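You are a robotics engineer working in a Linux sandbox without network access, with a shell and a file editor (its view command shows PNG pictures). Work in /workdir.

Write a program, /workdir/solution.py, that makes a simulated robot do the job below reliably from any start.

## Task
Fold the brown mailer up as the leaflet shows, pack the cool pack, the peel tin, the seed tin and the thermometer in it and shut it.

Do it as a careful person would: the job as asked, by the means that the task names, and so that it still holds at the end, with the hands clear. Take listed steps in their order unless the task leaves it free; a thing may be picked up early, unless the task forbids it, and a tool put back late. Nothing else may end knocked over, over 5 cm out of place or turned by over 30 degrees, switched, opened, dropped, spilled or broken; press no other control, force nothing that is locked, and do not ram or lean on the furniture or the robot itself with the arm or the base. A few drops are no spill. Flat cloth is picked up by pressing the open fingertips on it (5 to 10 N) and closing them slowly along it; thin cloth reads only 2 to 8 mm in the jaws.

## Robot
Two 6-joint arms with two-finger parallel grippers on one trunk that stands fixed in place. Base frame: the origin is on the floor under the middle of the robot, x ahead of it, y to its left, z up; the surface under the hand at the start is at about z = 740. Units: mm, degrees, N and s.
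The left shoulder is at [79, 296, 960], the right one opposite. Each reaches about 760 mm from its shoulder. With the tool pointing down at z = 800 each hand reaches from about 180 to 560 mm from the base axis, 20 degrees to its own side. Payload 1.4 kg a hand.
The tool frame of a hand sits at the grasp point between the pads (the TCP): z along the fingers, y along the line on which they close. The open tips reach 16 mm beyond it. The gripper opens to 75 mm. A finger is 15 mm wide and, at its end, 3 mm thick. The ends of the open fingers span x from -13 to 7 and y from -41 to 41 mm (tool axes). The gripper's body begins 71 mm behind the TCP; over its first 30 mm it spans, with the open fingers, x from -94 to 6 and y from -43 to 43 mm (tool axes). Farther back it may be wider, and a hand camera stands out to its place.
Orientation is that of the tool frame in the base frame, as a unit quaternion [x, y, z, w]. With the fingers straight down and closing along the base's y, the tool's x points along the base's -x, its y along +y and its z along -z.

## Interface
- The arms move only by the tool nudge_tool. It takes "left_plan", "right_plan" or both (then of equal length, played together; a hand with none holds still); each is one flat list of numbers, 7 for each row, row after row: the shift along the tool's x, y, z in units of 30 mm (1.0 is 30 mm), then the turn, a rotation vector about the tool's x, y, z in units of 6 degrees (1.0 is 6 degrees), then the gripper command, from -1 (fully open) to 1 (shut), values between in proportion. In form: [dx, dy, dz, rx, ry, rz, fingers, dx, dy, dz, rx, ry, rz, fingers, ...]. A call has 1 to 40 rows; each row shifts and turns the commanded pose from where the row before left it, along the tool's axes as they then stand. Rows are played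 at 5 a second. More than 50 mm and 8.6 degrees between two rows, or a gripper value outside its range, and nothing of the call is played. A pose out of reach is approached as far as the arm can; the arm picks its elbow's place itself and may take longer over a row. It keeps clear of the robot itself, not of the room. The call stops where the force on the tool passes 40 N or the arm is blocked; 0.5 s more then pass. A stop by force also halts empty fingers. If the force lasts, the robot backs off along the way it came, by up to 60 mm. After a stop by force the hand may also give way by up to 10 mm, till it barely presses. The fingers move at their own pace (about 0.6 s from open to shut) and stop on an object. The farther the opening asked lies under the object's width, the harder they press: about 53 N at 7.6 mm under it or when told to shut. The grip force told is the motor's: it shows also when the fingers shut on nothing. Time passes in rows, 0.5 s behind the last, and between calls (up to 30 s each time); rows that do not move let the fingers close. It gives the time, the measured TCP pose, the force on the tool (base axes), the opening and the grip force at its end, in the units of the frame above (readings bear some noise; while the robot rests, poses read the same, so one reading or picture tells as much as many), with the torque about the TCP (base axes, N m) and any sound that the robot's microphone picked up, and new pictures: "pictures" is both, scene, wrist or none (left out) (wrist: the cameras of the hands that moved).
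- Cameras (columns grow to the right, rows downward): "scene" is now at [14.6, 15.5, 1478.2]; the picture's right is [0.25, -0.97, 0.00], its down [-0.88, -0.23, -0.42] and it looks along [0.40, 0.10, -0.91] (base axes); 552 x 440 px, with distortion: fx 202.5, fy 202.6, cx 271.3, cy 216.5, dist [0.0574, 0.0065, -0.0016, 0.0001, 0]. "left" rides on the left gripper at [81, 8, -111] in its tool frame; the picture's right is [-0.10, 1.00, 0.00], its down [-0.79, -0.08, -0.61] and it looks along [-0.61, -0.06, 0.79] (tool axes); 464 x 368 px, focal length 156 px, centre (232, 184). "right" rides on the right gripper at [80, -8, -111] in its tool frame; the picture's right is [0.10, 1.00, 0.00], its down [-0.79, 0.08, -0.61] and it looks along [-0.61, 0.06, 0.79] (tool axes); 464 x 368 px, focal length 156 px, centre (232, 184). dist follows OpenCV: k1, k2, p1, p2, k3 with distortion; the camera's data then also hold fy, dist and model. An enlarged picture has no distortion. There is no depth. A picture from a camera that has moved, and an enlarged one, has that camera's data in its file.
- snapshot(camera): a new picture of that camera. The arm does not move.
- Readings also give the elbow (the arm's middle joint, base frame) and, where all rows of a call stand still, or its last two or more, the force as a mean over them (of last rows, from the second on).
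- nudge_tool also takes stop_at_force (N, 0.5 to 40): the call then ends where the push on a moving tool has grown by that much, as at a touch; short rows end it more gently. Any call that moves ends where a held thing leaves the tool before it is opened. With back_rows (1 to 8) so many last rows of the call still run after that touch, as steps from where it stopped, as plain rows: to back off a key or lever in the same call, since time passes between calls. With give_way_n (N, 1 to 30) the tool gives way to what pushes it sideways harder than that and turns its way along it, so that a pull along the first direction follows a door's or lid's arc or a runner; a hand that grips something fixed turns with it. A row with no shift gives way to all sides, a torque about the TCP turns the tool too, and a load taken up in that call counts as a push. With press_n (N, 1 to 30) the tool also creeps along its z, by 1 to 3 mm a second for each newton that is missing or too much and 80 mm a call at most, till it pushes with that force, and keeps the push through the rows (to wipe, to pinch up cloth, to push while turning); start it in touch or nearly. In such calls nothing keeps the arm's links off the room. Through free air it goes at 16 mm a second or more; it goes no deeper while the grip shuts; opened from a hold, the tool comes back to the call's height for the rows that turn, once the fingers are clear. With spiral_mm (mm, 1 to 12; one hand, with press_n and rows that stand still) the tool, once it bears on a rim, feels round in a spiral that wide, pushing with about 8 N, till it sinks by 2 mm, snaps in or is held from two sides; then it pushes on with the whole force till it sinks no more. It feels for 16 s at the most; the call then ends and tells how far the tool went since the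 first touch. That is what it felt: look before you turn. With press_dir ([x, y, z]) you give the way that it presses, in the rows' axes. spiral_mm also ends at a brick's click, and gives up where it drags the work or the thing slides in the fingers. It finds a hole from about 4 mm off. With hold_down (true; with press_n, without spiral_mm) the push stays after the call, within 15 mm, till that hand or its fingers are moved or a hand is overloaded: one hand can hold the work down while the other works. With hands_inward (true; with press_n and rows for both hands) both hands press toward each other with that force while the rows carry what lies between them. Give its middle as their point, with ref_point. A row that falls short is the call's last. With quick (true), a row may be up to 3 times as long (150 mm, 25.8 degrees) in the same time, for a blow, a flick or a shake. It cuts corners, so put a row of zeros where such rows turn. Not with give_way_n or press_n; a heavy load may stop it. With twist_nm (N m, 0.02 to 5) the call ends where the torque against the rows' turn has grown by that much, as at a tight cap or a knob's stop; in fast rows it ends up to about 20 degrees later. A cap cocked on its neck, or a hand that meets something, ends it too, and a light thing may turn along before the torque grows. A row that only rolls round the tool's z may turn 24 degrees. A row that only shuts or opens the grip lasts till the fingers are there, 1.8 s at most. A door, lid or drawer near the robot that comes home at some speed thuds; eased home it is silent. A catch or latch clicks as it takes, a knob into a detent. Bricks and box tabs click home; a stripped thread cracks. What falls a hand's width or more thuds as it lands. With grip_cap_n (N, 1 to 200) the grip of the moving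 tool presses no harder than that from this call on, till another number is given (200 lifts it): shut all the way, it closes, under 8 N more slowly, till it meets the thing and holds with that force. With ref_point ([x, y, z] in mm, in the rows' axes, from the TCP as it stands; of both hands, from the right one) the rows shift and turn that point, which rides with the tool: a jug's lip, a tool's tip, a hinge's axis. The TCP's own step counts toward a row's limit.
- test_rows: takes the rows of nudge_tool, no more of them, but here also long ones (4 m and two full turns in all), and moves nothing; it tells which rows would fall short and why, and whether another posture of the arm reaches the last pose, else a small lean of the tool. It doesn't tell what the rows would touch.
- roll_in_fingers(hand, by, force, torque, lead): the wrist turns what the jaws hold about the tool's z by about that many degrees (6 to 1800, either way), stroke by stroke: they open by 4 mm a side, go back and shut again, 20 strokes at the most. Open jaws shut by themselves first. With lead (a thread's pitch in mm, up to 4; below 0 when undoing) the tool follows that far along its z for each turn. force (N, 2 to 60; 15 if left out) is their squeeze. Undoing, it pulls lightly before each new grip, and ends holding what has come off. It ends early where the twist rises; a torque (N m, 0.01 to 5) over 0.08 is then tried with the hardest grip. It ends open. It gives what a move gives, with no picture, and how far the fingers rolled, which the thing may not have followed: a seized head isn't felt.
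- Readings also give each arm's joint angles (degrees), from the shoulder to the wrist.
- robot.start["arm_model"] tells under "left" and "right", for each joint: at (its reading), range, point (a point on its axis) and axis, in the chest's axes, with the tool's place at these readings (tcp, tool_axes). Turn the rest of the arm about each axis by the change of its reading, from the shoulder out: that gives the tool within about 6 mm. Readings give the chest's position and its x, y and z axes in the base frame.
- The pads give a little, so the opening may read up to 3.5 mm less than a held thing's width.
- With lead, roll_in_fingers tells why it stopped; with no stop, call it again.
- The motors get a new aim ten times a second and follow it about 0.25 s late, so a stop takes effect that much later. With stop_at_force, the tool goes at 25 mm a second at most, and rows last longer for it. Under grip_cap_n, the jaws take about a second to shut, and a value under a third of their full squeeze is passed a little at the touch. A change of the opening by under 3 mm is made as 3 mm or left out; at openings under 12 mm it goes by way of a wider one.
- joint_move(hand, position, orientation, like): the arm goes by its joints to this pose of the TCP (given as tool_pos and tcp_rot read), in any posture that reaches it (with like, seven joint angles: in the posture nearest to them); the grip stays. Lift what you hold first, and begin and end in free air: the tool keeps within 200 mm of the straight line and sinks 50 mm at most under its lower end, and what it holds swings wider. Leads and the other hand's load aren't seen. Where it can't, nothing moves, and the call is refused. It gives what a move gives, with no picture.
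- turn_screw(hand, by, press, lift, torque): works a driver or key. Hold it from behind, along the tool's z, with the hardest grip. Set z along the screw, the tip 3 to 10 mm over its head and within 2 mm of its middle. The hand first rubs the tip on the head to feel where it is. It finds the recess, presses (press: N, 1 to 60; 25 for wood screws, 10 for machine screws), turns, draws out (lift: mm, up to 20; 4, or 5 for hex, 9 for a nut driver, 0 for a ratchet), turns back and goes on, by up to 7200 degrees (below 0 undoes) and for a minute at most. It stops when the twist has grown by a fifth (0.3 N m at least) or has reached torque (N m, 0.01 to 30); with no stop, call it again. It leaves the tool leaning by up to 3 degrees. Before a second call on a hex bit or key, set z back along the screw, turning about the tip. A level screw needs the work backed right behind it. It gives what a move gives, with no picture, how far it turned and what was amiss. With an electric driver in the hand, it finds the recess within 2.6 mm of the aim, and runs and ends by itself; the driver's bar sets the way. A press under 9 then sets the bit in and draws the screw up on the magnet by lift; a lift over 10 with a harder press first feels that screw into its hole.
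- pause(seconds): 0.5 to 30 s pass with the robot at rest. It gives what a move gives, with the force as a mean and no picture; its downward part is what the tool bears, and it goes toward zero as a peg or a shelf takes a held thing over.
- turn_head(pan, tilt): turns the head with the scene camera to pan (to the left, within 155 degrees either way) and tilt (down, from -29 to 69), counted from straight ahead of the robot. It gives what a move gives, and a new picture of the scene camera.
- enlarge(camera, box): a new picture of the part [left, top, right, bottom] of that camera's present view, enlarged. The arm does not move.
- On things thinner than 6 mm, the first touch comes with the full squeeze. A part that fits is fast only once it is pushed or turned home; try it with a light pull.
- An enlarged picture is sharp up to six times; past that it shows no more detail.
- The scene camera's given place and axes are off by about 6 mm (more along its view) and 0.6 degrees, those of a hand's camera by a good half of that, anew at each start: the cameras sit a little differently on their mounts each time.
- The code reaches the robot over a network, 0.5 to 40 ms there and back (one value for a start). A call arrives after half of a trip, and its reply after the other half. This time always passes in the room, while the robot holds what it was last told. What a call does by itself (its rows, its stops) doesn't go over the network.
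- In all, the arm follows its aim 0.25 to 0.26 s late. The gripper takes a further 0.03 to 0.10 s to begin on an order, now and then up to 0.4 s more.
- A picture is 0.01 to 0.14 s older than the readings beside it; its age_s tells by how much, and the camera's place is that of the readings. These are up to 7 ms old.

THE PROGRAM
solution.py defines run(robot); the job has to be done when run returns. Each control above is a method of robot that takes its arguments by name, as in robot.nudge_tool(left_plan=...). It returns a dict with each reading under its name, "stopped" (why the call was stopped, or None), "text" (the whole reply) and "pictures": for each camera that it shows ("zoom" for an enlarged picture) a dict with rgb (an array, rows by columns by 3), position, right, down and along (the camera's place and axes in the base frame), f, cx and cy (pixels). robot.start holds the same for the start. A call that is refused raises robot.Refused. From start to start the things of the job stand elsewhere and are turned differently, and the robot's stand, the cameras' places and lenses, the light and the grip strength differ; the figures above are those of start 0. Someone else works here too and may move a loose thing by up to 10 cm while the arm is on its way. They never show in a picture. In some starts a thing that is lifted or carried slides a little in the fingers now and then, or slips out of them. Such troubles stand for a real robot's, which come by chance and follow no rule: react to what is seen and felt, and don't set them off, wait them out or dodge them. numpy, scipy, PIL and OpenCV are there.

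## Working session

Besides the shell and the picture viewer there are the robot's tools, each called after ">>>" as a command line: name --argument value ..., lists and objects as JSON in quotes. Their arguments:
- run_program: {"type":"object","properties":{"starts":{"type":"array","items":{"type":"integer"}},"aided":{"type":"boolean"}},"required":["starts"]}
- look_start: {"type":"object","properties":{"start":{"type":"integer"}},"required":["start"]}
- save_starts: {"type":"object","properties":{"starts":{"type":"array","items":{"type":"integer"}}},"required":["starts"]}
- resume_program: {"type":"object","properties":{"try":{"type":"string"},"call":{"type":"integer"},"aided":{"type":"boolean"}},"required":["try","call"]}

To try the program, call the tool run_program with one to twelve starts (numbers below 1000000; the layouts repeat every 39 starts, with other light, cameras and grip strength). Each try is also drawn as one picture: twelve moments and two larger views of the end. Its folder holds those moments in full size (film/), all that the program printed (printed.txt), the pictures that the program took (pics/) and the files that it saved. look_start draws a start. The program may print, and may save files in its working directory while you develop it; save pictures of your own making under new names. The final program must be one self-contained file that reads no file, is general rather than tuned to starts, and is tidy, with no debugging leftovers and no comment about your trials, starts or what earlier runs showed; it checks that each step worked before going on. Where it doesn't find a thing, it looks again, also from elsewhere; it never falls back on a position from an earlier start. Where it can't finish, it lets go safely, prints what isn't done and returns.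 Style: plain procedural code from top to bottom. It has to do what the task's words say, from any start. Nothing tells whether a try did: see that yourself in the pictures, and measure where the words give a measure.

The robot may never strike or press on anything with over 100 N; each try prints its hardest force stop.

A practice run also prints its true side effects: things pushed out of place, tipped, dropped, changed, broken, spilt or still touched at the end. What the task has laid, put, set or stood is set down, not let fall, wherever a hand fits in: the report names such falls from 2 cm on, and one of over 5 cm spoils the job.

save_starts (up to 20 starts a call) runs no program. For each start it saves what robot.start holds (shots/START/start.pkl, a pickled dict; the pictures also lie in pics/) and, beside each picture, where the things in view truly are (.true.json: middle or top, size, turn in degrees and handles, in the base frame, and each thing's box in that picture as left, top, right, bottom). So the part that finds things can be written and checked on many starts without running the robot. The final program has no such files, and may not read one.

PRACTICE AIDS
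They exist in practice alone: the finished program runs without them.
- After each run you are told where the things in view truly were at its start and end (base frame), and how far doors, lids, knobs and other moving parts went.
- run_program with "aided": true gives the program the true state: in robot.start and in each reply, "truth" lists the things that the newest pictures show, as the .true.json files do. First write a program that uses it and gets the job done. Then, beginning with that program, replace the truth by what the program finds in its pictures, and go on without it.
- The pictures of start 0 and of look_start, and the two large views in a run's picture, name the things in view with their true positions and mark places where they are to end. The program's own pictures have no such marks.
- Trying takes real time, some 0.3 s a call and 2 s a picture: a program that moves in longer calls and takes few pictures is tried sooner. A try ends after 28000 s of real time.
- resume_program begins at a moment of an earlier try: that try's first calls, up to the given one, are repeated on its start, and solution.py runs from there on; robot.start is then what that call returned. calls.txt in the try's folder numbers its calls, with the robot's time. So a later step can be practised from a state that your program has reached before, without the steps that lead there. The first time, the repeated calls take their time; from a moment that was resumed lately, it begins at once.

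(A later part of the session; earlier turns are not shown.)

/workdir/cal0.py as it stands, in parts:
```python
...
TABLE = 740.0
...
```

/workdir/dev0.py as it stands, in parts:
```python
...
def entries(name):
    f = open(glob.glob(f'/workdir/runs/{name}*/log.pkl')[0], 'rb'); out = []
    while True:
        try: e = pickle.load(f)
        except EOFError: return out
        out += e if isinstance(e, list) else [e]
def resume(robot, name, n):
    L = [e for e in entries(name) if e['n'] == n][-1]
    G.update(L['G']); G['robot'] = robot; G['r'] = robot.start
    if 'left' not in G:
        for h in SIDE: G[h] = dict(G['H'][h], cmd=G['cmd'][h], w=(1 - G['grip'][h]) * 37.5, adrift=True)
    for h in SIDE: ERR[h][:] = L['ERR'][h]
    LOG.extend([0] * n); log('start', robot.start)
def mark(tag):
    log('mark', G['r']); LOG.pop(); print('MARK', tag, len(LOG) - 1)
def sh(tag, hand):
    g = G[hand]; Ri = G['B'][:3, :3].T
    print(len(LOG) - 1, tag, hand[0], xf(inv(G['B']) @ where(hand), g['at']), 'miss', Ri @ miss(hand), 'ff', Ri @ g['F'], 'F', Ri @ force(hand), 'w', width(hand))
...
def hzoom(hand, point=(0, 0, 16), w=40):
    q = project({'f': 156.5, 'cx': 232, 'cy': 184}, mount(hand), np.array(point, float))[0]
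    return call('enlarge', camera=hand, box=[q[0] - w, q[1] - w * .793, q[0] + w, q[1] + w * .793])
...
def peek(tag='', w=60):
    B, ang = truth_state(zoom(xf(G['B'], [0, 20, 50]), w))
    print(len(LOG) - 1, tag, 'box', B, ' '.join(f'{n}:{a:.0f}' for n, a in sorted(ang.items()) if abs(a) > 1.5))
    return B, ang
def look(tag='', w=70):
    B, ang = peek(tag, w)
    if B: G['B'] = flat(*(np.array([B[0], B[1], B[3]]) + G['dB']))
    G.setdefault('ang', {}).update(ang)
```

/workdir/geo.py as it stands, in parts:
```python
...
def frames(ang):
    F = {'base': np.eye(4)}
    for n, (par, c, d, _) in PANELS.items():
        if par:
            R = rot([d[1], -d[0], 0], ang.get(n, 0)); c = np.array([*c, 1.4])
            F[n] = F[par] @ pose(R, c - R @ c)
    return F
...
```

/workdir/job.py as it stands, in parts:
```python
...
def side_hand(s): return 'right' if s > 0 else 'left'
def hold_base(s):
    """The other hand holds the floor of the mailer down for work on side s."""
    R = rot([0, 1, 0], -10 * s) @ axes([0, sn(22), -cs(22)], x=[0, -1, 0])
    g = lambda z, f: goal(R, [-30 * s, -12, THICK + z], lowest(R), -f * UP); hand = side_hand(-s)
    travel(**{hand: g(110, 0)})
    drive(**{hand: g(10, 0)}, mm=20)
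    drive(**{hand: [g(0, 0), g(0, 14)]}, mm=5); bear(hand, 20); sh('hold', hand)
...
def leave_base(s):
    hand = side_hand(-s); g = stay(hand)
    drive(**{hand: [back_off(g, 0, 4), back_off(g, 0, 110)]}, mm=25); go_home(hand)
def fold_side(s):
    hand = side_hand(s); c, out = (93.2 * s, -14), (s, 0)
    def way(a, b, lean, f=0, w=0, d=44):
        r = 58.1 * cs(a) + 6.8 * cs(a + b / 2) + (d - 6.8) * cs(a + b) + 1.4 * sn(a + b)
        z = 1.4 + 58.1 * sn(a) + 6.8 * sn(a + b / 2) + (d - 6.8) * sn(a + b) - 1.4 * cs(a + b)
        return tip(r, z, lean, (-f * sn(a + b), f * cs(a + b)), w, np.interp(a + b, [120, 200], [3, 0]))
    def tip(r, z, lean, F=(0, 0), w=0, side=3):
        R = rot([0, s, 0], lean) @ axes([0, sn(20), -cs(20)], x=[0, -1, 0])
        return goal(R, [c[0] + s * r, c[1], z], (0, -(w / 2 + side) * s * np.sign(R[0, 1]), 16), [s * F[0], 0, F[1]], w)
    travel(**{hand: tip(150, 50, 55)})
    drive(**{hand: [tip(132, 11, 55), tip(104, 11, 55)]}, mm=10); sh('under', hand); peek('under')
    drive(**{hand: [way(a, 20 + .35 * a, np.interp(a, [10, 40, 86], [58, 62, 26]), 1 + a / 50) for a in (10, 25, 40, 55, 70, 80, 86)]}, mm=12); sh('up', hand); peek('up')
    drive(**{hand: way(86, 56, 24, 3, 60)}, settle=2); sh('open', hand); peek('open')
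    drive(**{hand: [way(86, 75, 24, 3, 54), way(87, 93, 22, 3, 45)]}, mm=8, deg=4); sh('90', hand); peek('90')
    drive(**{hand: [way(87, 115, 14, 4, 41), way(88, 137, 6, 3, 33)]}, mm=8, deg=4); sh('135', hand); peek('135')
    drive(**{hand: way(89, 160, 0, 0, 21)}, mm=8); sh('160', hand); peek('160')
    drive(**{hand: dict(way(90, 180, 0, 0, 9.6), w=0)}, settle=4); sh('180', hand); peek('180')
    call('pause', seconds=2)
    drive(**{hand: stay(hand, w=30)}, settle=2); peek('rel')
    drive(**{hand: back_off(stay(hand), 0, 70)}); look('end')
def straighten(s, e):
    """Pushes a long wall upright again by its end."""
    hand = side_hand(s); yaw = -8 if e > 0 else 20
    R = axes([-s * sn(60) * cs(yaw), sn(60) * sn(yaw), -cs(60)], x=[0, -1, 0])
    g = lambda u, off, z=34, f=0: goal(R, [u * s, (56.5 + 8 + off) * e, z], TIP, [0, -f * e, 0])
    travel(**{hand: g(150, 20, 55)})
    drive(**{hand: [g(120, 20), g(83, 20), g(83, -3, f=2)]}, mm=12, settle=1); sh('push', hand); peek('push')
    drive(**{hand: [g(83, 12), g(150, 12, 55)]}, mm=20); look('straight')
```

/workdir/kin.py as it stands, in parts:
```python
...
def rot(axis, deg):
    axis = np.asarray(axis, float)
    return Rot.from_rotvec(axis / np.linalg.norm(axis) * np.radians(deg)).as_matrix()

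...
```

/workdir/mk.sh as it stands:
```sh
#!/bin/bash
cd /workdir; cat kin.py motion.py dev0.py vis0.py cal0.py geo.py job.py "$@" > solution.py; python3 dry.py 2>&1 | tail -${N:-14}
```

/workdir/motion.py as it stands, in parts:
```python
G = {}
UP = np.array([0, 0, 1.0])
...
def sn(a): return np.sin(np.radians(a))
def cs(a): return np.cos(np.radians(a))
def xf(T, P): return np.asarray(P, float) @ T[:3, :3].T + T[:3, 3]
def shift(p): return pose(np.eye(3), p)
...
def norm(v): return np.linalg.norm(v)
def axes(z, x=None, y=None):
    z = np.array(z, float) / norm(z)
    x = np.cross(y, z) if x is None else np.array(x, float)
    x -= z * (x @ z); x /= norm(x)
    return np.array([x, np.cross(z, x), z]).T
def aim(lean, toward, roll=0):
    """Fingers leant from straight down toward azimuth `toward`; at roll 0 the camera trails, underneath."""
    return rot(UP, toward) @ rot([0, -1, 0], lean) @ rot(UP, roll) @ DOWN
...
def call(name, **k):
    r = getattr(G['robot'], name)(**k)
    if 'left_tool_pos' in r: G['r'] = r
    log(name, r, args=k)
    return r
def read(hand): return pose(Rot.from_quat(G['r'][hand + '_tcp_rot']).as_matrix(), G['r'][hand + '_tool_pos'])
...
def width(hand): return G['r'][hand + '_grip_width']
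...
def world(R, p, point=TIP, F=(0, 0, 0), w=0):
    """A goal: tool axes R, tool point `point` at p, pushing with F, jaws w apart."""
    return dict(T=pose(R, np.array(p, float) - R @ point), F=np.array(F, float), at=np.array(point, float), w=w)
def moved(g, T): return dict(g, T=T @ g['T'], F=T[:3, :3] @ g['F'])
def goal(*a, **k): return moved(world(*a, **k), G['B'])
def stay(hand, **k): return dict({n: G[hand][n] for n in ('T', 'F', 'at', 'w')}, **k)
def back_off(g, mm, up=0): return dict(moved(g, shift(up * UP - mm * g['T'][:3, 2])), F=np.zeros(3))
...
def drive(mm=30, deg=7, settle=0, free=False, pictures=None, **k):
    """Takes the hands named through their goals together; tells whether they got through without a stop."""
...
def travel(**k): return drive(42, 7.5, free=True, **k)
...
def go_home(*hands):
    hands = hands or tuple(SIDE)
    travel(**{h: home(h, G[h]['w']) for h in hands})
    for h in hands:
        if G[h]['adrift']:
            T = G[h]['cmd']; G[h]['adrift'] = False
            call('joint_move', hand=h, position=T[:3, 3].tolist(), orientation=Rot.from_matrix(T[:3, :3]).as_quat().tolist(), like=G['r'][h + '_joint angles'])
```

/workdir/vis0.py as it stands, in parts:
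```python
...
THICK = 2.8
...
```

>>> resume_program --try "048_start24" --call 128 --aided true

```text
start 24: the program ran to its end; ended at 415 s after 118 calls; force stops 0; side effects: post box is still touched; picture: runs/049_start24/film.png
truly, at the start (base frame, mm): brown mailer middle [415.0, -8.0, 741.0], turned -72.0 degrees; cool pack middle [483.0, 480.0, 749.0], turned -146.0 degrees; brown mailer inside top [419.0, -6.0, 743.0], turned -72.0 degrees; peel tin middle [507.0, 230.0, 749.0], turned -20.0 degrees; seed tin middle [605.0, -152.0, 749.0], turned -138.0 degrees; thermometer middle [508.0, -346.0, 748.0], turned -20.0 degrees; brown mailer right front ear middle [372.0, -143.0, 741.0], turned to -0.0 degrees (shut 90.0, open 0.0); brown mailer left inner wall middle [357.0, 170.0, 741.0], turned to 0.0 degrees (shut 90.0, open 0.0); brown mailer right inner wall middle [474.0, -185.0, 741.0], turned to 0.0 degrees (shut 90.0, open 0.0); brown mailer right wall top middle [464.0, -155.0, 741.0], turned to 0.0 degrees (shut 90.0, open 0.0); brown mailer left wall top middle [367.0, 139.0, 741.0], turned to 0.0 degrees (shut 90.0, open 0.0); brown mailer right outer wall middle [454.0, -124.0, 741.0], turned to -0.0 degrees (shut 90.0, open 0.0)
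truly, at the end (base frame, mm): brown mailer middle [393.0, 14.0, 741.0], turned -88.0 degrees; brown mailer inside top [397.0, 14.0, 743.0], turned -88.0 degrees; seed tin middle [605.0, -152.0, 749.0], turned -138.0 degrees; thermometer middle [508.0, -346.0, 748.0], turned -20.0 degrees; brown mailer right inner wall middle [397.0, -88.0, 804.0], turned to 63.3 degrees (shut 90.0, open 0.0); brown mailer front wall middle [335.0, 12.0, 770.0], turned to 85.3 degrees (shut 90.0, open 0.0); brown mailer left front ear middle [356.0, 104.0, 771.0], turned to 86.0 degrees (shut 90.0, open 0.0); brown mailer right wall top middle [398.0, -115.0, 790.0], turned to 44.9 degrees (shut 90.0, open 0.0); brown mailer right front ear middle [363.0, -79.0, 771.0], turned to 85.3 degrees (shut 90.0, open 0.0); brown mailer left back ear middle [425.0, 109.0, 771.0], turned to 81.8 degrees (shut 90.0, open 0.0); brown mailer back wall middle [453.0, 16.0, 771.0], turned to 84.5 degrees (shut 90.0, open 0.0); brown mailer right outer wall middle [398.0, -98.0, 764.0], turned to 51.3 degrees (shut 90.0, open 0.0); brown mailer left outer wall middle [389.0, 136.0, 742.0], turned to 0.5 degrees (shut 90.0, open 0.0); brown mailer right lid wing middle [488.0, -86.0, 847.0], turned to -0.2 degrees (shut 90.0, open 0.0); brown mailer left wall top middle [388.0, 169.0, 742.0], turned to -0.4 degrees (shut 90.0, open 0.0); brown mailer lid middle [483.0, 17.0, 847.0], turned to -25.0 degrees (shut 90.0, open 0.0)
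truly, parts that move: brown mailer right front ear turns from 90 (shut) to 0 (open) degrees: -0 at the start, -26.4 to 146.9 on the way, 85.3 at the end; brown mailer left inner wall turns from 90 (shut) to 0 (open) degrees: 0 at the start, 0 to 37.4 on the way, 18.1 at the end; brown mailer right inner wall turns from 90 (shut) to 0 (open) degrees: 0 at the start, -0.1 to 111.6 on the way, 63.3 at the end; brown mailer right wall top turns from 90 (shut) to 0 (open) degrees: 0 at the start, -0.5 to 87.6 on the way, 44.9 at the end; brown mailer left wall top turns from 90 (shut) to 0 (open) degrees: 0 at the start, -0.5 to 0.6 on the way, -0.4 at the end; brown mailer right outer wall turns from 90 (shut) to 0 (open) degrees: -0 at the start, -0.2 to 90.4 on the way, 51.3 at the end; brown mailer back wall turns from 90 (shut) to 0 (open) degrees: 139.3 at the start, 75.7 to 149.9 on the way, 84.5 at the end; brown mailer lid turns from 90 (shut) to 0 (open) degrees: -31.4 at the start, -51.8 to -24.9 on the way, -25 at the end
4.] F [-2.1 -2.  20.6] w 0.0
218 push r [81.7 59.9 34.9] miss [ 1.3  1.6 -0.9] ff [ 0. -2.  0.] F [ 3.8  8.4 -2.1] w 0.0
219 push box (391.0, 13.0, 741.0, -89.0, 0) back:92 bearL:82 bearR:86 fearL:86 fearR:85 front:76 innerR:17 lid:-28 wingR:-4
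221 straight box (392.0, 13.0, 741.0, -88.0, 0) back:85 bearL:82 bearR:86 fearL:86 fearR:85 front:76 innerR:17
223 push r [ 82.4 -65.7  35.2] miss [ 0.6  4.2 -1.2] ff [0. 2. 0.] F [ 2.8 -6.5  5.9] w 0.0
224 push box (393.0, 13.0, 741.0, -88.0, 0) back:85 bearL:82 bearR:86 fearL:86 fearR:85 front:92 innerR:17 lid:-25
226 straight box (393.0, 13.0, 741.0, -88.0, 0) back:85 bearL:82 bearR:86 fearL:86 fearR:85 front:86 innerR:17 lid:-25
MARK straight 226
228 under r [197.8 -14.3  10.5] miss [-0.6  0.3  0.5] ff [0. 0. 0.] F [ 2.8  1.4 -3.7] w 0.0
229 under box (393.0, 13.0, 741.0, -88.0, 0) back:85 bearL:82 bearR:86 fearL:86 fearR:85 front:86 innerR:21 lid:-25 outerR:2 topR:2
230 up r [ 65.  -13.   93.5] miss [ 4. -1. -1.] ff [-1.9 -0.  -2. ] F [ 1.9 -4.   3.2] w 0.0
231 up box (393.0, 13.0, 741.0, -88.0, 0) back:85 bearL:82 bearR:90 fearL:86 fearR:90 front:86 innerR:37 outerR:90 topR:12
232 open r [ 64.6 -13.   90.4] miss [ 1.4 -1.  -0.8] ff [-1.8 -0.  -2.4] F [-0.4 -0.1  5. ] w 60.3
233 open box (393.0, 13.0, 741.0, -88.0, 0) back:85 bearL:82 bearR:90 fearL:86 fearR:90 front:86 innerR:41 outerR:90 topR:13
234 90 r [ 57.4 -14.   65.1] miss [-3.1  0.   0.7] ff [-0.  0. -3.] F [ 3.1 -4.1  4.2] w 45.5
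235 90 box (393.0, 13.0, 741.0, -88.0, 0) back:85 bearL:82 bearR:90 fearL:86 fearR:90 front:86 innerR:56 lid:-25 outerR:90 topR:39
236 135 r [ 63.5 -13.2  36.6] miss [-1.8 -0.8  0.2] ff [ 2.1 -0.  -2.1] F [ 3.6 -3.4  2.9] w 33.3
237 135 box (393.0, 13.0, 741.0, -88.0, 0) back:85 bearL:82 bearR:89 fearL:86 fearR:89 front:85 innerR:63 outerR:89 topR:77
238 160 r [ 75.  -13.6  30.2] miss [-2.1 -0.4 -3.7] ff [0. 0. 0.] F [ 4.8 -5.5 11.4] w 18.7
239 160 box (393.0, 13.0, 741.0, -88.0, 0) back:85 bearL:82 bearR:90 fearL:86 fearR:90 front:85 innerR:75 outerR:90 topR:88
240 180 r [ 87.1 -12.   26.9] miss [-2.1 -2.  -4.6] ff [0. 0. 0.] F [-0.9 -1.1 17.8] w 8.3
241 180 box (393.0, 14.0, 741.0, -88.0, 0) back:85 bearL:82 bearR:90 fearL:86 fearR:90 front:85 innerR:112 outerR:90 topR:68
244 rel box (393.0, 14.0, 741.0, -88.0, 0) back:85 bearL:82 bearR:89 fearL:86 fearR:89 front:85 innerR:96 outerR:88 topR:66
246 end box (393.0, 14.0, 741.0, -88.0, 0) back:84 bearL:82 bearR:86 fearL:86 fearR:85 front:85 innerR:63 lid:-25 outerR:51 topR:45
```

```bash
cd /workdir; cat > e9.py <<'E'
def run(robot):
    resume(robot,'049',239);look();hand='right'
    g=stay(hand)
    def at(du,dz,f,w): return dict(moved(g,shift(G['B'][:3,:3]@[du,0,dz])),F=-f*UP,w=w)
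    drive(right=at(8,-2,8,0),settle=6,grip_cap_n=8);sh('cap8',hand);peek()
    drive(right=at(11,-5,14,0),settle=2,mm=2);sh('down',hand);peek()
    drive(right=at(11,-8,18,0),settle=2,mm=2);sh('down',hand);peek();hzoom(hand)
    drive(right=at(11,-8,18,0),settle=4,grip_cap_n=20);sh('cap20',hand);peek()
    drive(right=at(11,-3,0,0),settle=1)
    drive(right=at(11,-3,0,30),settle=2,grip_cap_n=200);sh('open',hand);peek();hzoom(hand)
E
N=40 ./mk.sh e9.py
```

```text
dry run ok, calls 253
```

>>> resume_program --try "049_start24" --call 239 --aided true

```text
start 24: the program ran to its end; ended at 418 s after 14 calls; force stops 0; side effects: post box is still touched; post box right inner is still touched; picture: runs/050_start24/film.png
truly, at the start (base frame, mm): brown mailer middle [415.0, -8.0, 741.0], turned -72.0 degrees; cool pack middle [483.0, 480.0, 749.0], turned -146.0 degrees; brown mailer inside top [419.0, -6.0, 743.0], turned -72.0 degrees; peel tin middle [507.0, 230.0, 749.0], turned -20.0 degrees; seed tin middle [605.0, -152.0, 749.0], turned -138.0 degrees; thermometer middle [508.0, -346.0, 748.0], turned -20.0 degrees; brown mailer right front ear middle [372.0, -143.0, 741.0], turned to -0.0 degrees (shut 90.0, open 0.0); brown mailer left inner wall middle [357.0, 170.0, 741.0], turned to 0.0 degrees (shut 90.0, open 0.0); brown mailer right inner wall middle [474.0, -185.0, 741.0], turned to 0.0 degrees (shut 90.0, open 0.0); brown mailer right wall top middle [464.0, -155.0, 741.0], turned to 0.0 degrees (shut 90.0, open 0.0); brown mailer left wall top middle [367.0, 139.0, 741.0], turned to 0.0 degrees (shut 90.0, open 0.0); brown mailer right outer wall middle [454.0, -124.0, 741.0], turned to -0.0 degrees (shut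 90.0, open 0.0)
truly, at the end (base frame, mm): brown mailer middle [393.0, 13.0, 741.0], turned -88.0 degrees; brown mailer inside top [397.0, 13.0, 743.0], turned -88.0 degrees; seed tin middle [605.0, -152.0, 749.0], turned -138.0 degrees; thermometer middle [508.0, -346.0, 748.0], turned -20.0 degrees; brown mailer right outer wall middle [397.0, -81.0, 771.0], turned to 88.6 degrees (shut 90.0, open 0.0); brown mailer right inner wall middle [396.0, -67.0, 775.0], turned to 93.1 degrees (shut 90.0, open 0.0); brown mailer right front ear middle [363.0, -78.0, 771.0], turned to 89.3 degrees (shut 90.0, open 0.0); brown mailer right wall top middle [396.0, -78.0, 801.0], turned to 70.9 degrees (shut 90.0, open 0.0); brown mailer right back ear middle [431.0, -76.0, 771.0], turned to 89.3 degrees (shut 90.0, open 0.0); brown mailer front wall middle [334.0, 11.0, 770.0], turned to 85.4 degrees (shut 90.0, open 0.0); brown mailer left front ear middle [356.0, 103.0, 771.0], turned to 86.1 degrees (shut 90.0, open 0.0); brown mailer left back ear middle [424.0, 108.0, 771.0], turned to 81.8 degrees (shut 90.0, open 0.0); brown mailer back wall middle [452.0, 15.0, 771.0], turned to 84.6 degrees (shut 90.0, open 0.0); brown mailer left outer wall middle [389.0, 136.0, 742.0], turned to 0.1 degrees (shut 90.0, open 0.0); brown mailer left wall top middle [388.0, 168.0, 742.0], turned to -0.4 degrees (shut 90.0, open 0.0); brown mailer right lid wing middle [487.0, -87.0, 847.0], turned to -0.2 degrees (shut 90.0, open 0.0)
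truly, parts that move: brown mailer right front ear turns from 90 (shut) to 0 (open) degrees: -0 at the start, -11.4 to 146.9 on the way, 89.3 at the end; brown mailer left inner wall turns from 90 (shut) to 0 (open) degrees: 0 at the start, 0 to 0 on the way, 0 at the end; brown mailer right inner wall turns from 90 (shut) to 0 (open) degrees: 0 at the start, -0.1 to 101.1 on the way, 93.1 at the end; brown mailer right wall top turns from 90 (shut) to 0 (open) degrees: 0 at the start, -0.5 to 88.5 on the way, 70.9 at the end; brown mailer left wall top turns from 90 (shut) to 0 (open) degrees: 0 at the start, -0.5 to 0.6 on the way, -0.4 at the end; brown mailer right outer wall turns from 90 (shut) to 0 (open) degrees: -0 at the start, -0.2 to 90.4 on the way, 88.6 at the end; brown mailer lid turns from 90 (shut) to 0 (open) degrees: -25 at the start, -28.1 to -25 on the way, -25 at the end; brown mailer back wall turns from 90 (shut) to 0 (open) degrees: 82.6 at the start, 75.7 to 92 on the way, 84.6 at the end
240  box (393.0, 13.0, 741.0, -88.0, 0) back:85 bearL:82 bearR:90 fearL:86 fearR:90 front:85 innerR:76 outerR:90 topR:88
241 cap8 r [ 77.8 -11.7  24.3] miss [ 3.1 -2.3  0.2] ff [ 0.  0. -8.] F [-2.2 -0.5  8.7] w 20.0
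242  box (393.0, 13.0, 741.0, -88.0, 0) back:85 bearL:82 bearR:89 fearL:86 fearR:89 front:85 innerR:76 outerR:89 topR:88
243 down r [ 78.  -12.4  20.5] miss [ 5.9 -1.6  1.1] ff [  0.   0. -14.] F [-0.2 -3.6 13.6] w 20.3
244  box (393.0, 13.0, 741.0, -88.0, 0) back:85 bearL:82 bearR:89 fearL:86 fearR:89 front:85 innerR:76 outerR:89 topR:88
245 down r [ 77.8 -12.7  16.8] miss [ 6.1 -1.3  1.7] ff [  0.   0. -18.] F [ 0.3 -2.9 19.3] w 20.8
246  box (393.0, 13.0, 741.0, -88.0, 0) back:85 bearL:82 bearR:89 fearL:86 fearR:89 front:85 innerR:76 outerR:89 topR:88
248 cap20 r [ 77.8 -12.8  16.7] miss [ 6.1 -1.2  1.8] ff [  0.   0. -18.] F [ 1.8 -3.4 20.5] w 20.5
249  box (393.0, 13.0, 741.0, -88.0, 0) back:85 bearL:82 bearR:89 fearL:86 fearR:89 front:85 innerR:78 outerR:89 topR:87
251 open r [ 79.6 -11.4  22.7] miss [ 4.3 -2.6  0.9] ff [0. 0. 0.] F [-0.4  0.5  0.4] w 29.9
252  box (393.0, 13.0, 741.0, -88.0, 0) back:85 bearL:82 bearR:89 fearL:86 fearR:89 front:85 innerR:93 outerR:89 topR:71
```

```bash
cd /workdir; cat vis0.py; cat cal0.py; cat lib.py; cat > e9.py <<'E'
def run(robot):
    resume(robot,'049',241);look();hand='right'
    g=stay(hand)
    def at(du,dz,f,w): return dict(moved(g,shift(G['B'][:3,:3]@[du,0,dz])),F=-f*UP,w=w)
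    drive(right=at(0,0,0,0),settle=4,grip_cap_n=8);sh('cap8',hand);peek()
    drive(right=at(0,-3,14,0),settle=2,mm=2);sh('down',hand);peek()
    drive(right=at(0,-6,14,0),settle=4,grip_cap_n=5);sh('cap5',hand);peek()
    drive(right=at(0,-8,12,0),settle=4,grip_cap_n=3);sh('cap3',hand);peek()
    drive(right=at(0,-3,0,30),settle=2,grip_cap_n=200);sh('open',hand);peek()
    drive(right=at(0,60,0,30));look()
E
N=40 ./mk.sh e9.py
```

```text
import cv2
from scipy.ndimage import map_coordinates, gaussian_filter
THICK = 2.8
HALF = [(0, -104), (5.2, -105.4), (9.1, -109.2), (10.5, -114.5), (90, -114.5), (90, -112.3), (117, -110.5), (141.7, -96.3), (141.7, -63.3), (138, -60), (92, -60), (92, -57.7),
        (151.3, -57.7), (151.3, -54.5), (213.5, -51), (213.5, 51), (151.3, 54.5), (151.3, 57.7), (92, 57.7), (92, 60), (138, 60), (141.7, 63.3), (141.7, 96.3), (117, 110.5), (90, 112.3), (90, 114.4),
        (82.2, 114.4), (82.2, 117.5), (93, 120), (104, 126.5), (117, 141), (131, 163.5), (131, 200.5), (82.2, 217.5), (82.2, 224), (77.2, 224), (77.2, 254.5), (75.5, 263), (70.8, 270), (63.6, 274.8), (55.2, 276.5), (0, 276.5)]
OUTLINE = np.array(HALF + [(-u, v) for u, v in HALF[-2:0:-1]], float)
def samples(poly, step=4.0, least=7):
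    P = []; N = []
    for a, b in zip(poly, np.roll(poly, -1, 0)):
        L = np.linalg.norm(b - a)
        if L < least or (abs(a[1] - b[1]) < .1 and 57 < abs(a[1]) < 61): continue
        n = max(1, int(L / step)); t = (b - a) / L
        for i in range(n):
            P.append(a + (b - a) * (i + .5) / n); N.append([t[1], -t[0]])
    return np.array(P), np.array(N)
EP, EN = samples(OUTLINE)
def cam_pose(p):
    R = np.array([p['right'], p['down'], p['along']], float).T
    return pose(Rot.from_matrix(R).as_matrix(), p['position'])
def project(p, C, X):
    d = (X - C[:3, 3]) @ C[:3, :3]
    z = np.maximum(d[..., 2:], 1.0)
    return d[..., :2] / z * p['f'] + [p['cx'] - .5, p['cy'] - .5], d[..., 2]
def twist(x):
    return pose(Rot.from_rotvec(x[3:6]).as_matrix(), x[:3])
def fit_flat(p, C, k=None, ranges=(24, 16, 10, 6, 4, 3, 3)):
    """C: camera pose in the blank's frame (z=0 table)."""
    im = p['rgb'].astype(float)
    s = im.sum(2) + 1
    ratio = (im[..., 0] - im[..., 2]) / s
    if k is None: k = 1.22
    ch = gaussian_filter(im[..., 0] - k * im[..., 2], .6)
    X = np.c_[EP, np.full(len(EP), THICK)]; Xn = X + np.c_[EN, np.zeros(len(EP))] * .5
    for rg in ranges:
        q, z = project(p, C, X); q2, _ = project(p, C, Xn + 0)
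        Xt = X + np.c_[-EN[:, 1], EN[:, 0], np.zeros(len(EP))] * .5
        t = project(p, C, Xt)[0] - q; n = np.c_[t[:, 1], -t[:, 0]]; n /= np.linalg.norm(n, axis=1)[:, None] + 1e-9
        n *= np.sign(((q2 - q) * n).sum(1))[:, None]
        ok = (z > 20) & (q[:, 0] > 3) & (q[:, 1] > 3) & (q[:, 0] < im.shape[1] - 4) & (q[:, 1] < im.shape[0] - 4)
        d = np.arange(-rg - 3, rg + 3.01, .5)
        Q = q[:, None] + n[:, None] * d[None, :, None]
        c = map_coordinates(ch, [Q[..., 1], Q[..., 0]], order=1, mode='nearest')
        lum = map_coordinates(s, [Q[..., 1], Q[..., 0]], order=1, mode='nearest')
        g = c[:, 4:-8] - c[:, 8:-4]
        g = g * (lum[:, 12:] > .45 * lum[:, :-12])
        j = g[:, 1:-1].argmax(1) + 1; i = np.arange(len(j))
        a, b, e = g[i, j - 1], g[i, j], g[i, j + 1]
        off = d[6:-6][j] + .5 * np.clip(.5 * (a - e) / np.minimum(a - 2 * b + e, -1e-6), -1, 1)
        ok &= b > 14
        J = np.stack([((project(p, C @ twist(np.eye(6)[m] * h), X)[0] - q) * n).sum(1) / h for m, h in enumerate([.1] * 3 + [1e-3] * 3)], 1)
        x = np.zeros(6)
        for it in range(8):
            r = off - J @ x; sc = max(.35, rg / 3 / (1 + it))
            w = ok / (1 + (r / sc) ** 2) ** 2
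            H = J.T @ (J * w[:, None]) + np.diag([1e-2] * 3 + [200] * 3) * rg / 10
            x = np.linalg.solve(H, J.T @ (w * off))
        C = C @ twist(x)
    r = off - J @ x; good = ok & (abs(r) < 1)
    return C, good, r, np.linalg.inv(H)
from scipy.optimize import least_squares
TABLE = 740.0
MOUNT = {'left': pose(Rot.from_rotvec([-.496, -.5476, 1.6018]).as_matrix(), [80.45, 7.72, -111.41]),
         'right': pose(Rot.from_rotvec([-.5337, -.4833, 1.4155]).as_matrix(), [80.48, -7.76, -110.64])}
TIPS = np.array([[6, -39, 15.5], [6, 39, 15.5]])
SAG = np.array([0, .02, .13, .55, .7, 1.0])
SPREAD = np.array([1, 1, 1, 2, 2, 2, 3, 3, 3, .35, .35, .35, 1e-3, .04, .1, .3, .4, .5])
ERR = {h: np.zeros(18) for h in SIDE}

def weight_torques(hand, q):
    T, P, A = fk(hand, q, True)
    C = np.array([P[0], (P[1] + P[2]) / 2, (P[2] + P[3]) / 2, P[4], P[5], T[:3, 3] - 100 * T[:3, 2] - 35 * T[:3, 0]])
    m = np.array([0, 1.4, 1.0, .45, .4, .7]) * 9.8e-3
    return np.array([np.cross(m[j:] @ (C[j:] - P[j]), [0, 0, -1]) @ A[j] for j in range(6)])

def joint_error(hand, q, e=None, tau=None):
    e = ERR[hand] if e is None else e
    return e[:6] + (SAG + e[12:18]) * (weight_torques(hand, q) if tau is None else tau)

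def mount(hand, e=None):
    e = ERR[hand] if e is None else e
    return MOUNT[hand] @ twist(np.r_[e[6:9], np.radians(e[9:12])])

def to_true(hand, T):
    q = ik(hand, T)[0]
    return fk(hand, q + joint_error(hand, q))

def to_read(hand, T):
    q = ik(hand, T)[0]
    return fk(hand, q - joint_error(hand, q)) @ np.linalg.inv(fk(hand, q)) @ T

def flat(x, y, yaw):
    return pose(rot([0, 0, 1], yaw), [x, y, TABLE])

def find_tip(p, guess):
    im = cv2.GaussianBlur(p['rgb'].astype(np.float32).mean(2), (0, 0), .8)
    mag = p['f'] / 156.5; w = int(11 * mag)
    x0, y0 = np.round(guess).astype(int); xa, ya = max(x0 - w, 0), max(y0 - w, 0)
    sub = im[ya:y0 + w + 1, xa:x0 + w + 1]
    lo, hi = np.percentile(sub, 4), np.median(sub[:w // 2])
    if hi < lo + 25: return None
    lab = cv2.connectedComponents((sub < (lo + hi) / 2).astype('u1'))[1]
    ids = [i for i in np.unique(lab[-1]) if i]
    if not ids: return None
    ys, xs = np.nonzero(lab == max(ids, key=lambda i: (lab == i).sum()))
    if ys.min() == 0: return None
    return np.array([xa + xs[ys < ys.min() + 2 * mag].mean(), ya + ys.min() - .5])

def solve_cal(views, tips, blank):
    """views: (hand, q, C, info); tips: (hand, p, px)."""
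    taus = [weight_torques(v[0], v[1]) for v in views]
    def res(x):
        e = {'left': x[3:21] * SPREAD, 'right': x[21:39] * SPREAD}; B = flat(*(blank + x[:3] * [12, 12, 2])); out = [x]
        for (h, q, C, W), tau in zip(views, taus):
            E = np.linalg.inv(B @ C) @ fk(h, q + joint_error(h, q, e[h], tau)) @ mount(h, e[h])
            out.append(W @ np.r_[E[:3, 3], Rot.from_matrix(E[:3, :3]).as_rotvec()])
        for h, p, px in tips:
            out.append((project(p, mount(h, e[h]), TIPS)[0] - px).ravel() / (p['f'] / 156.5 * .35))
        return np.concatenate(out)
    s = least_squares(res, np.zeros(39), loss='soft_l1', f_scale=2.5)
    ERR['left'][:] = s.x[3:21] * SPREAD; ERR['right'][:] = s.x[21:39] * SPREAD
    return blank + s.x[:3] * [12, 12, 2], s

def view_weight(cov):
    return np.linalg.inv(np.linalg.cholesky(cov * .6 + np.diag([.5] * 3 + [np.radians(.08)] * 3) ** 2))
for f in ('kin','motion','dev0','vis0','cal0','geo','job'): exec(open(f'/workdir/{f}.py').read())
def scene(B, ang, L=None, R=None, wl=0, wr=0, out=None):
    g=[(box_parts(B,ang),(90,150,210))]; P={}
    for h,T,w,c in (('left',L,wl,(220,140,90)),('right',R,wr,(110,200,110))):
        if T is None: continue
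        P[h]=hand_parts(T,w)+arm_parts(h,T); g.append((P[h],c)); q,m=ik(h,T)
        low=min(xf(S,hh.V)[:,2].min() for n,hh,S in P[h] if n!='fing0')-740
        print(h[0],'margin %.0f'%m,q.round(),'low %.0f'%low,'| box',closest(P[h],g[0][0],4,25))
    if len(P)==2: print('  hands',closest(P['left'],P['right']))
    im=render(g,B) if out else None
    if out: cv2.imwrite(out,im)
    return im
dry run ok, calls 254
```

>>> resume_program --try "049_start24" --call 241 --aided true

```text
start 24: the program ran to its end; ended at 419 s after 13 calls; force stops 0; side effects: post box is still touched; picture: runs/051_start24/film.png
truly, at the start (base frame, mm): brown mailer middle [415.0, -8.0, 741.0], turned -72.0 degrees; cool pack middle [483.0, 480.0, 749.0], turned -146.0 degrees; brown mailer inside top [419.0, -6.0, 743.0], turned -72.0 degrees; peel tin middle [507.0, 230.0, 749.0], turned -20.0 degrees; seed tin middle [605.0, -152.0, 749.0], turned -138.0 degrees; thermometer middle [508.0, -346.0, 748.0], turned -20.0 degrees; brown mailer right front ear middle [372.0, -143.0, 741.0], turned to -0.0 degrees (shut 90.0, open 0.0); brown mailer left inner wall middle [357.0, 170.0, 741.0], turned to 0.0 degrees (shut 90.0, open 0.0); brown mailer right inner wall middle [474.0, -185.0, 741.0], turned to 0.0 degrees (shut 90.0, open 0.0); brown mailer right wall top middle [464.0, -155.0, 741.0], turned to 0.0 degrees (shut 90.0, open 0.0); brown mailer left wall top middle [367.0, 139.0, 741.0], turned to 0.0 degrees (shut 90.0, open 0.0); brown mailer right outer wall middle [454.0, -124.0, 741.0], turned to -0.0 degrees (shut 90.0, open 0.0)
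truly, at the end (base frame, mm): brown mailer middle [393.0, 14.0, 741.0], turned -88.0 degrees; cool pack middle [483.0, 480.0, 749.0], turned -146.0 degrees; brown mailer inside top [397.0, 14.0, 743.0], turned -88.0 degrees; peel tin middle [488.0, 257.0, 749.0], turned -55.0 degrees; seed tin middle [605.0, -152.0, 749.0], turned -138.0 degrees; thermometer middle [508.0, -346.0, 748.0], turned -20.0 degrees; brown mailer right wall top middle [397.0, -76.0, 800.0], turned to 80.5 degrees (shut 90.0, open 0.0); brown mailer front wall middle [336.0, 12.0, 770.0], turned to 87.9 degrees (shut 90.0, open 0.0); brown mailer left front ear middle [357.0, 104.0, 770.0], turned to 86.0 degrees (shut 90.0, open 0.0); brown mailer right inner wall middle [397.0, -73.0, 772.0], turned to 98.7 degrees (shut 90.0, open 0.0); brown mailer right outer wall middle [397.0, -80.0, 771.0], turned to 89.6 degrees (shut 90.0, open 0.0); brown mailer right front ear middle [364.0, -77.0, 770.0], turned to 89.5 degrees (shut 90.0, open 0.0); brown mailer left back ear middle [423.0, 108.0, 770.0], turned to 81.8 degrees (shut 90.0, open 0.0); brown mailer back wall middle [451.0, 16.0, 771.0], turned to 87.8 degrees (shut 90.0, open 0.0); brown mailer left outer wall middle [389.0, 136.0, 742.0], turned to 0.5 degrees (shut 90.0, open 0.0); brown mailer right lid wing middle [481.0, -86.0, 849.0], turned to -0.2 degrees (shut 90.0, open 0.0)
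truly, parts that move: brown mailer right front ear turns from 90 (shut) to 0 (open) degrees: -0 at the start, -0 to 89.7 on the way, 89.5 at the end; brown mailer left inner wall turns from 90 (shut) to 0 (open) degrees: 0 at the start, 0 to 0 on the way, 0 at the end; brown mailer right inner wall turns from 90 (shut) to 0 (open) degrees: 0 at the start, 0 to 111.6 on the way, 98.7 at the end; brown mailer right wall top turns from 90 (shut) to 0 (open) degrees: 0 at the start, 0 to 87.6 on the way, 80.5 at the end; brown mailer left wall top turns from 90 (shut) to 0 (open) degrees: 0 at the start, -0.4 to 0 on the way, -0.4 at the end; brown mailer right outer wall turns from 90 (shut) to 0 (open) degrees: -0 at the start, -0 to 90.2 on the way, 89.6 at the end; brown mailer front wall turns from 90 (shut) to 0 (open) degrees: 85.4 at the start, 85.4 to 87.9 on the way, 87.9 at the end; brown mailer left front ear turns from 90 (shut) to 0 (open) degrees: 86.1 at the start, 86 to 86.1 on the way, 86 at the end
242  box (393.0, 14.0, 741.0, -88.0, 0) back:85 bearL:82 fearL:86 fearR:90 front:85 innerR:112 outerR:90 topR:68
243 cap8 r [ 88.  -11.8  25.8] miss [-2.  -2.2 -3.5] ff [0. 0. 0.] F [ 2.  -5.8 13.7] w 9.1
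244  box (393.0, 14.0, 741.0, -88.0, 0) back:85 bearL:82 fearL:86 fearR:90 front:85 innerR:102 outerR:90 topR:78
   NOTE 245 heard: click, click
245 down r [ 88.1 -12.5  15.1] miss [-2.1 -1.5  4.2] ff [  0.   0. -14.] F [-0.2 -1.7 10. ] w 9.4
246  box (393.0, 14.0, 741.0, -88.0, 0) back:88 bearL:82 fearL:86 fearR:90 front:88 innerR:99 outerR:90 topR:81
247 cap5 r [ 88.7 -12.3  12.3] miss [-2.7 -1.7  4. ] ff [  0.   0. -14.] F [-0.7  0.   9.3] w 9.4
248  box (393.0, 14.0, 741.0, -88.0, 0) back:88 bearL:82 fearL:86 fearR:90 front:88 innerR:99 outerR:90 topR:81
249 cap3 r [ 88.4 -12.4  11.8] miss [-2.4 -1.7  2.5] ff [  0.   0. -12.] F [-0.  -1.3  9.4] w 9.4
250  box (393.0, 14.0, 741.0, -88.0, 0) back:88 bearL:82 fearL:86 fearR:90 front:88 innerR:99 outerR:90 topR:81
251 open r [ 88.8 -14.1  18.8] miss [-2.8  0.1  0.5] ff [0. 0. 0.] F [ 0.1 -1.6 -3.9] w 30.4
252  box (393.0, 14.0, 741.0, -88.0, 0) back:88 bearL:82 fearL:86 fearR:90 front:88 innerR:99 outerR:90 topR:80
254  box (393.0, 14.0, 741.0, -88.0, 0) back:88 bearL:82 fearL:86 fearR:90 front:88 innerR:99 outerR:90 topR:80
```

```bash
cd /workdir
python3 - <<'E'
exec(open('lib.py').read())
L=entries('051')
print([k for k in L[4]], [e.get('heard') for e in L])
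print([e for e in L if 'click' in e.get('text','')][0]['text'])
import json
print(open(glob.glob('shots/24/pics/*scene*.true.json')[0]).read()[:1500])
s=open('job.py').read()
a=s.index("    call('pause', seconds=2)\n    drive(**{hand: stay(hand, w=30)}"); b=s.index("def straighten")
s=s[:a]+'''    drive(**{hand: stay(hand)}, settle=4, grip_cap_n=8)
    drive(**{hand: dict(moved(stay(hand), shift(-3 * UP)), F=-14 * UP)}, mm=2, settle=2); peek('seat')
    drive(**{hand: dict(back_off(stay(hand), 0, 3), w=30)}, settle=2, grip_cap_n=200)
    drive(**{hand: back_off(stay(hand), 0, 80)}); look('end')
'''+s[b:]
s+='''
def jaws(xy, toward, lean, w, z=0, tilt=0):
    R = rot([cs(toward), sn(toward), 0], tilt) @ aim(lean, toward)
    return world(R, [*xy, 11 + z], (-2, 0, 9), w=w)
def pick(hand, xy, toward, lean, size):
    g = lambda z, w: moved(jaws(xy, toward, lean, w, z), shift(TABLE * UP))
    travel(**{hand: g(90, 75)})
    drive(**{hand: [g(25, 75), g(0, 75)]}, mm=15)
    drive(**{hand: g(0, 0)}, settle=5, grip_cap_n=25); print('   holds', width(hand), size)
    drive(**{hand: g(100, 0)})
def pack(hand, spot, toward, lean, size, tilt):
    g = lambda z, w: moved(jaws(spot, toward, lean, w, THICK + z + size / 2 * abs(sn(tilt)), tilt), G['B'])
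    travel(**{hand: g(100, 0)})
    drive(**{hand: [g(25, 0), g(0, 0)]}, mm=12, settle=1); sh('down', hand)
    drive(**{hand: g(0, size + 7)}, settle=2, grip_cap_n=200); sh('open', hand)
    drive(**{hand: [back_off(stay(hand), 30), g(100, size + 7)]}, mm=20)
def on_lid(s, lid, a, w, r=40, off=0, lean=70):
    """The side's hand at the lid, its front fingertip on the wing when that is folded by a."""
    R = axes([-s * sn(lean), -cs(lean), 0], x=[0, -1, 0]); o = 3.5 + off
    p = [s * (82.2 + r * cs(a) + o * sn(a)), 176, 1.4 + r * sn(a) - o * cs(a)]
    return moved(world(R, p, (0, (w / 2 + 1.5) * np.sign(R[2, 1]), 16), w=w), G['B'] @ frames(dict(back=G['ang']['back'], lid=lid))['lid'])
def fold_wings(lid):
    hand = side_hand(-1)
    around = lambda r, w: on_lid(-1, lid, 180, w, r, w / 2 - 2)
    travel(**{hand: around(-85, 60)})
    drive(**{hand: around(20, 60)}, mm=25)
    drive(**{hand: around(20, 0)}, settle=4); sh('lid', hand); peek('lid')
    for s in (1, -1):
        hand = side_hand(s)
        if s < 0: drive(**{hand: around(20, 50)}, settle=2); drive(**{hand: around(-75, 50)})
        travel(**{hand: on_lid(s, lid, 0, 50, 80, 12)})
        drive(**{hand: [on_lid(s, lid, 0, 50, 40, 12)] + [on_lid(s, lid, a, 50) for a in (0, 20, 40, 60, 80, 100)]}, mm=12); sh('100', hand); peek('100')
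        drive(**{hand: [on_lid(s, lid, a, 40 * sn(a) + 3.5) for a in (120, 135, 150, 160)]}, mm=8, settle=2); sh('160', hand); peek('160')
    call('pause', seconds=7); peek('held')
    drive(**{side_hand(s): [on_lid(s, lid, a, 40 * sn(a) + 6) for a in (140, 120, 100)] + [on_lid(s, lid, 80, 55), on_lid(s, lid, 80, 55, off=60)] for s in (1, -1)}, mm=15); look('wings')
def on_tuck(lid, tuck, r=35, off=0, grow=0, tilt=None, f=0):
    """The front fingertip on the tuck flap, the other on the lid."""
    F = frames(dict(back=88, lid=lid, tuck=tuck))
    I, O = xf(F['tuck'], [0, 224 + r, -off]), xf(F['lid'], [0, 224 - 42, 0]); d = I - O
    g = min(np.degrees(np.arctan2(d[2], -d[1])), 10) if tilt is None else tilt; w = min(norm(d) + grow, 75)
    R = rot([-1, 0, 0], g) @ aim(40, 180); side = np.sign(-R[1, 1])
    if tilt is None: return goal(R, I, (5, side * (w / 2 + np.interp(lid + tuck, [30, 120], [3, 0])), 16), w=w)
    return goal(R, O, (5, -side * w / 2, 16), -f * UP, w)
def shut(hand='right'):
    lid = G['ang']['lid']
    travel(**{hand: back_off(on_tuck(lid, 18, off=18), 70, 20)})
    drive(**{hand: on_tuck(lid, 18, off=18)}, mm=20); peek('behind')
    for way in (((0, 25), (20, 28), (35, 35)), ((40, 60),), ((44, 85),), ((48, 110),), ((60, 113), (70, 112))):
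        drive(**{hand: [on_tuck(*a) for a in way]}, mm=12); sh(str(way[-1]), hand); peek()
    drive(**{hand: on_tuck(72, 100, grow=30, tilt=-5)}, mm=8, deg=4); sh('let', hand); peek()
    drive(**{hand: [on_tuck(82, 100, grow=30, tilt=-5, f=6), on_tuck(92, 100, grow=30, tilt=-5, f=12)]}, mm=6); sh('down', hand); peek()
    call('pause', seconds=3)
    drive(**{hand: back_off(stay(hand), 0, 70)}); look('shut')
'''
open('job.py','w').write(s)
E
cat > e9.py <<'E'
def run(robot):
    resume(robot,'051',254);look()
    go_home('right');leave_base(1);hold_base(-1);fold_side(-1);go_home('left');leave_base(-1);look();mark('sides')
    pick('left',(483,480),34,25,50);pack('left',(44,4),90,25,50,9);go_home('left');look();mark('pack')
    pick('left',(488,257),0,33,46);pack('left',(-46,28),90,33,46,-9);go_home('left');look()
    pick('right',(605,-152),15,25,46);pack('right',(-46,-20),90,25,46,-9);go_home('right');look()
    pick('right',(508,-346),70,15,60);pack('right',(-2,2),180,15,60,0);go_home('right');look();mark('packed')
    fold_wings(G['ang']['lid']);go_home();look();mark('wings')
    shut();go_home()
E
N=40 ./mk.sh e9.py
```

```text
['stopped', 'text', 'time', 'left_tool_pos', 'left_tcp_rot', 'left_contact_force', 'left_mean force', 'left_ft_torque', 'left_grip_width', 'left_finger_force', 'left_joint angles', 'left_elbow', 'right_tool_pos', 'right_tcp_rot', 'right_contact_force', 'right_mean force', 'right_ft_torque', 'right_grip_width', 'right_finger_force', 'right_joint angles', 'right_elbow', "right joints allow a turn about the tool's z of", 'chest position', 'chest axes', 'head pan, tilt', 'heard', 'truth', 'pics', 'kind', 'args', 'n', 'G', 'ERR'] [None, None, None, None, 'click, click', None, None, None, None, None, None, None, None, None]
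time: 412.8
left_tool_pos: [376.6, 45.0, 757.1]
left_tcp_rot: [-0.051, 0.977, -0.086, 0.188]
left_contact_force: [-2.6, 2.4, 20.3]
left_mean force: [-2.53, 2.66, 20.26]
left_ft_torque: [-0.01, -0.07, 0.03]
left_grip_width: 0.0
left_finger_force: 42.9
left_joint angles: [37.3, 34.5, 0.0, 116.2, 6.3, 96.4, 42.0]
left_elbow: [195.2, 197.1, 1177.9]
right_tool_pos: [378.3, -73.7, 772.7]
right_tcp_rot: [-0.01, 0.984, 0.024, 0.177]
right_contact_force: [-1.7, 0.1, 10.0]
right_mean force: [-0.81, -0.34, 10.58]
right_ft_torque: [-0.06, 0.0, -0.08]
right_grip_width: 9.4
right_finger_force: 6.3
right_joint angles: [35.9, 32.5, 0.0, 113.3, 15.8, 99.3, 33.2]
right_elbow: [190.9, -205.0, 1183.0]
right joints allow a turn about the tool's z of: [80.0, -20.0]
chest position: [-0.4, -0.0, 960.0]
chest axes: [[1.0, 0.0, 0.0004], [0.0, 1.0, -0.0001], [-0.0004, 0.0001, 1.0]]
head pan, tilt: [0.1, 60.0]
heard: click, click
{"time_s": 0.0, "things": [{"name": "brown mailer", "centre": [415.0, -8.0, 741.0], "size": [186.0, 113.0, 3.0], "yaw": -72.0, "tilt": 0, "foot_top_z": [740.0, 743.0], "box": [274, 229, 331, 262]}, {"name": "cool pack", "centre": [483.0, 480.0, 749.0], "size": [84.0, 50.0, 18.0], "yaw": -146.0, "tilt": 0, "foot_top_z": [740.0, 758.0], "box": [175, 195, 191, 214]}, {"name": "brown mailer inside", "top": [419.0, -6.0, 743.0], "size": [142.0, 86.0], "yaw": -72.0}, {"name": "peel tin", "centre": [507.0, 230.0, 749.0], "size": [46.0, 46.0, 18.0], "yaw": -20.0, "tilt": 0, "foot_top_z": [740.0, 758.0], "box": [239, 206, 251, 217]}, {"name": "seed tin", "centre": [605.0, -152.0, 749.0], "size": [46.0, 46.0, 18.0], "yaw": -138.0, "tilt": 0, "foot_top_z": [740.0, 758.0], "box": [340, 203, 352, 215]}, {"name": "thermometer", "centre": [508.0, -346.0, 748.0], "size": [60.0, 32.0, 16.0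], "yaw": -20.0, "tilt": 0, "foot_top_z": [740.0, 756.0], "box": [393, 232, 409, 250]}, {"name": "brown mailer right front ear", "centre": [372.0, -143.0, 741.0], "handles": [[382.0, -160.0, 741.0]], "moves": "turns", "axis": [-0.95, -0.32, 0.0], "pivot": [362.0, -120.0, 741.0], "now": -0.0, "shut_open": [90.0, 0.0], "box": [330, 257, 348, 273]}, {"name": "brown mailer left inner wall", "centre": [357.0, 170.0, 741.0], "handles": [[350.0, 189.0, 741.0]], "moves": "turns", "axis": [0.95, 0.32, 0.0], "pivot": [366.0, 142.0, 741.0], "now": 0.0, "shut_open": [90.0, 0.0], "box": [241, 236, 259, 264]}, {"name": "b
!! 257 {'leftbox': (4, ('body', 'fearL'), 0)}
!! 261 {'rightbox': (-7, ('body', 'innerR'), 3)}
!! 273 {'hands': (8, ('j5', 'j5'), 1)}
!! 284 {'rightbox': (-1, ('body', 'innerR'), 0)}
!! 291 {'leftbox': (-8, ('body', 'tuck'), 9)}
!! 292 {'leftbox': (2, ('body', 'topR'), 10)}
!! 293 {'leftbox': (2, ('body', 'topR'), 2)}
!! 311 {'rightbox': (-12, ('body', 'tuck'), 3)}
!! 312 {'rightbox': (6, ('body', 'fearL'), 10)}
!! 313 {'rightbox': (6, ('body', 'fearL'), 2)}
!! 321 {'rightbox': (4, ('fing0', 'lid'), 6)}
!! 327 {'left': (-14, [-5.0, 69.0, 47.0, 102.0, 21.0, -95.0])}
!! 328 {'left': (-5, [-3.0, 66.0, 52.0, 93.0, 19.0, -88.0]), 'leftbox': (-2, ('body', 'wingL'), 4)}
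!! 329 {'leftbox': (-2, ('body', 'wingL'), 0)}
!! 331 {'right': (-25, [0.0, 87.0, 14.0, 113.0, 18.0, -95.0])}
!! 332 {'right': (-22, [1.0, 87.0, 14.0, 110.0, 18.0, -91.0])}
!! 334 {'rightbox': (-7, ('body', 'wingR'), 7)}
!! 336 {'leftbox': (-2, ('body', 'wingL'), 0)}
!! 337 {'left': (-10, [-4.0, 68.0, 49.0, 98.0, 21.0, -92.0])}
!! 338 {'left': (-27, [-5.0, 88.0, 14.0, 115.0, 21.0, -93.0])}
!! 339 {'left': (-23, [-3.0, 87.0, 14.0, 111.0, 20.0, -89.0])}
!! 341 {'leftbox': (-7, ('body', 'wingL'), 7)}
!! 345 {'leftbox': (-4, ('body', 'wingL'), 0), 'rightbox': (-4, ('body', 'wingR'), 0), 'right': (-17, [1.0, 77.0, 30.0, 105.0, 19.0, -92.0]), 'left': (-9, [-4.0, 67.0, 50.0, 97.0, 21.0, -90.0])}
!! 347 {'left': (-2, [-4.0, 59.0, 59.0, 90.0, 26.0, -84.0]), 'right': (-10, [0.0, 67.0, 40.0, 98.0, 24.0, -86.0])}
!! 349 {'right': (-9, [20.0, 63.0, 14.0, 97.0, 46.0, -67.0]), 'rightbox': (1, ('fing0', 'tuck'), 9)}
!! 350 {'right': (-5, [20.0, 64.0, 14.0, 93.0, 47.0, -64.0]), 'rightbox': (6, ('body', 'tuck'), 4)}
!! 352 {'right': (0, [24.0, 69.0, 14.0, 86.0, 48.0, -59.0])}
dry run ok, calls 369
```

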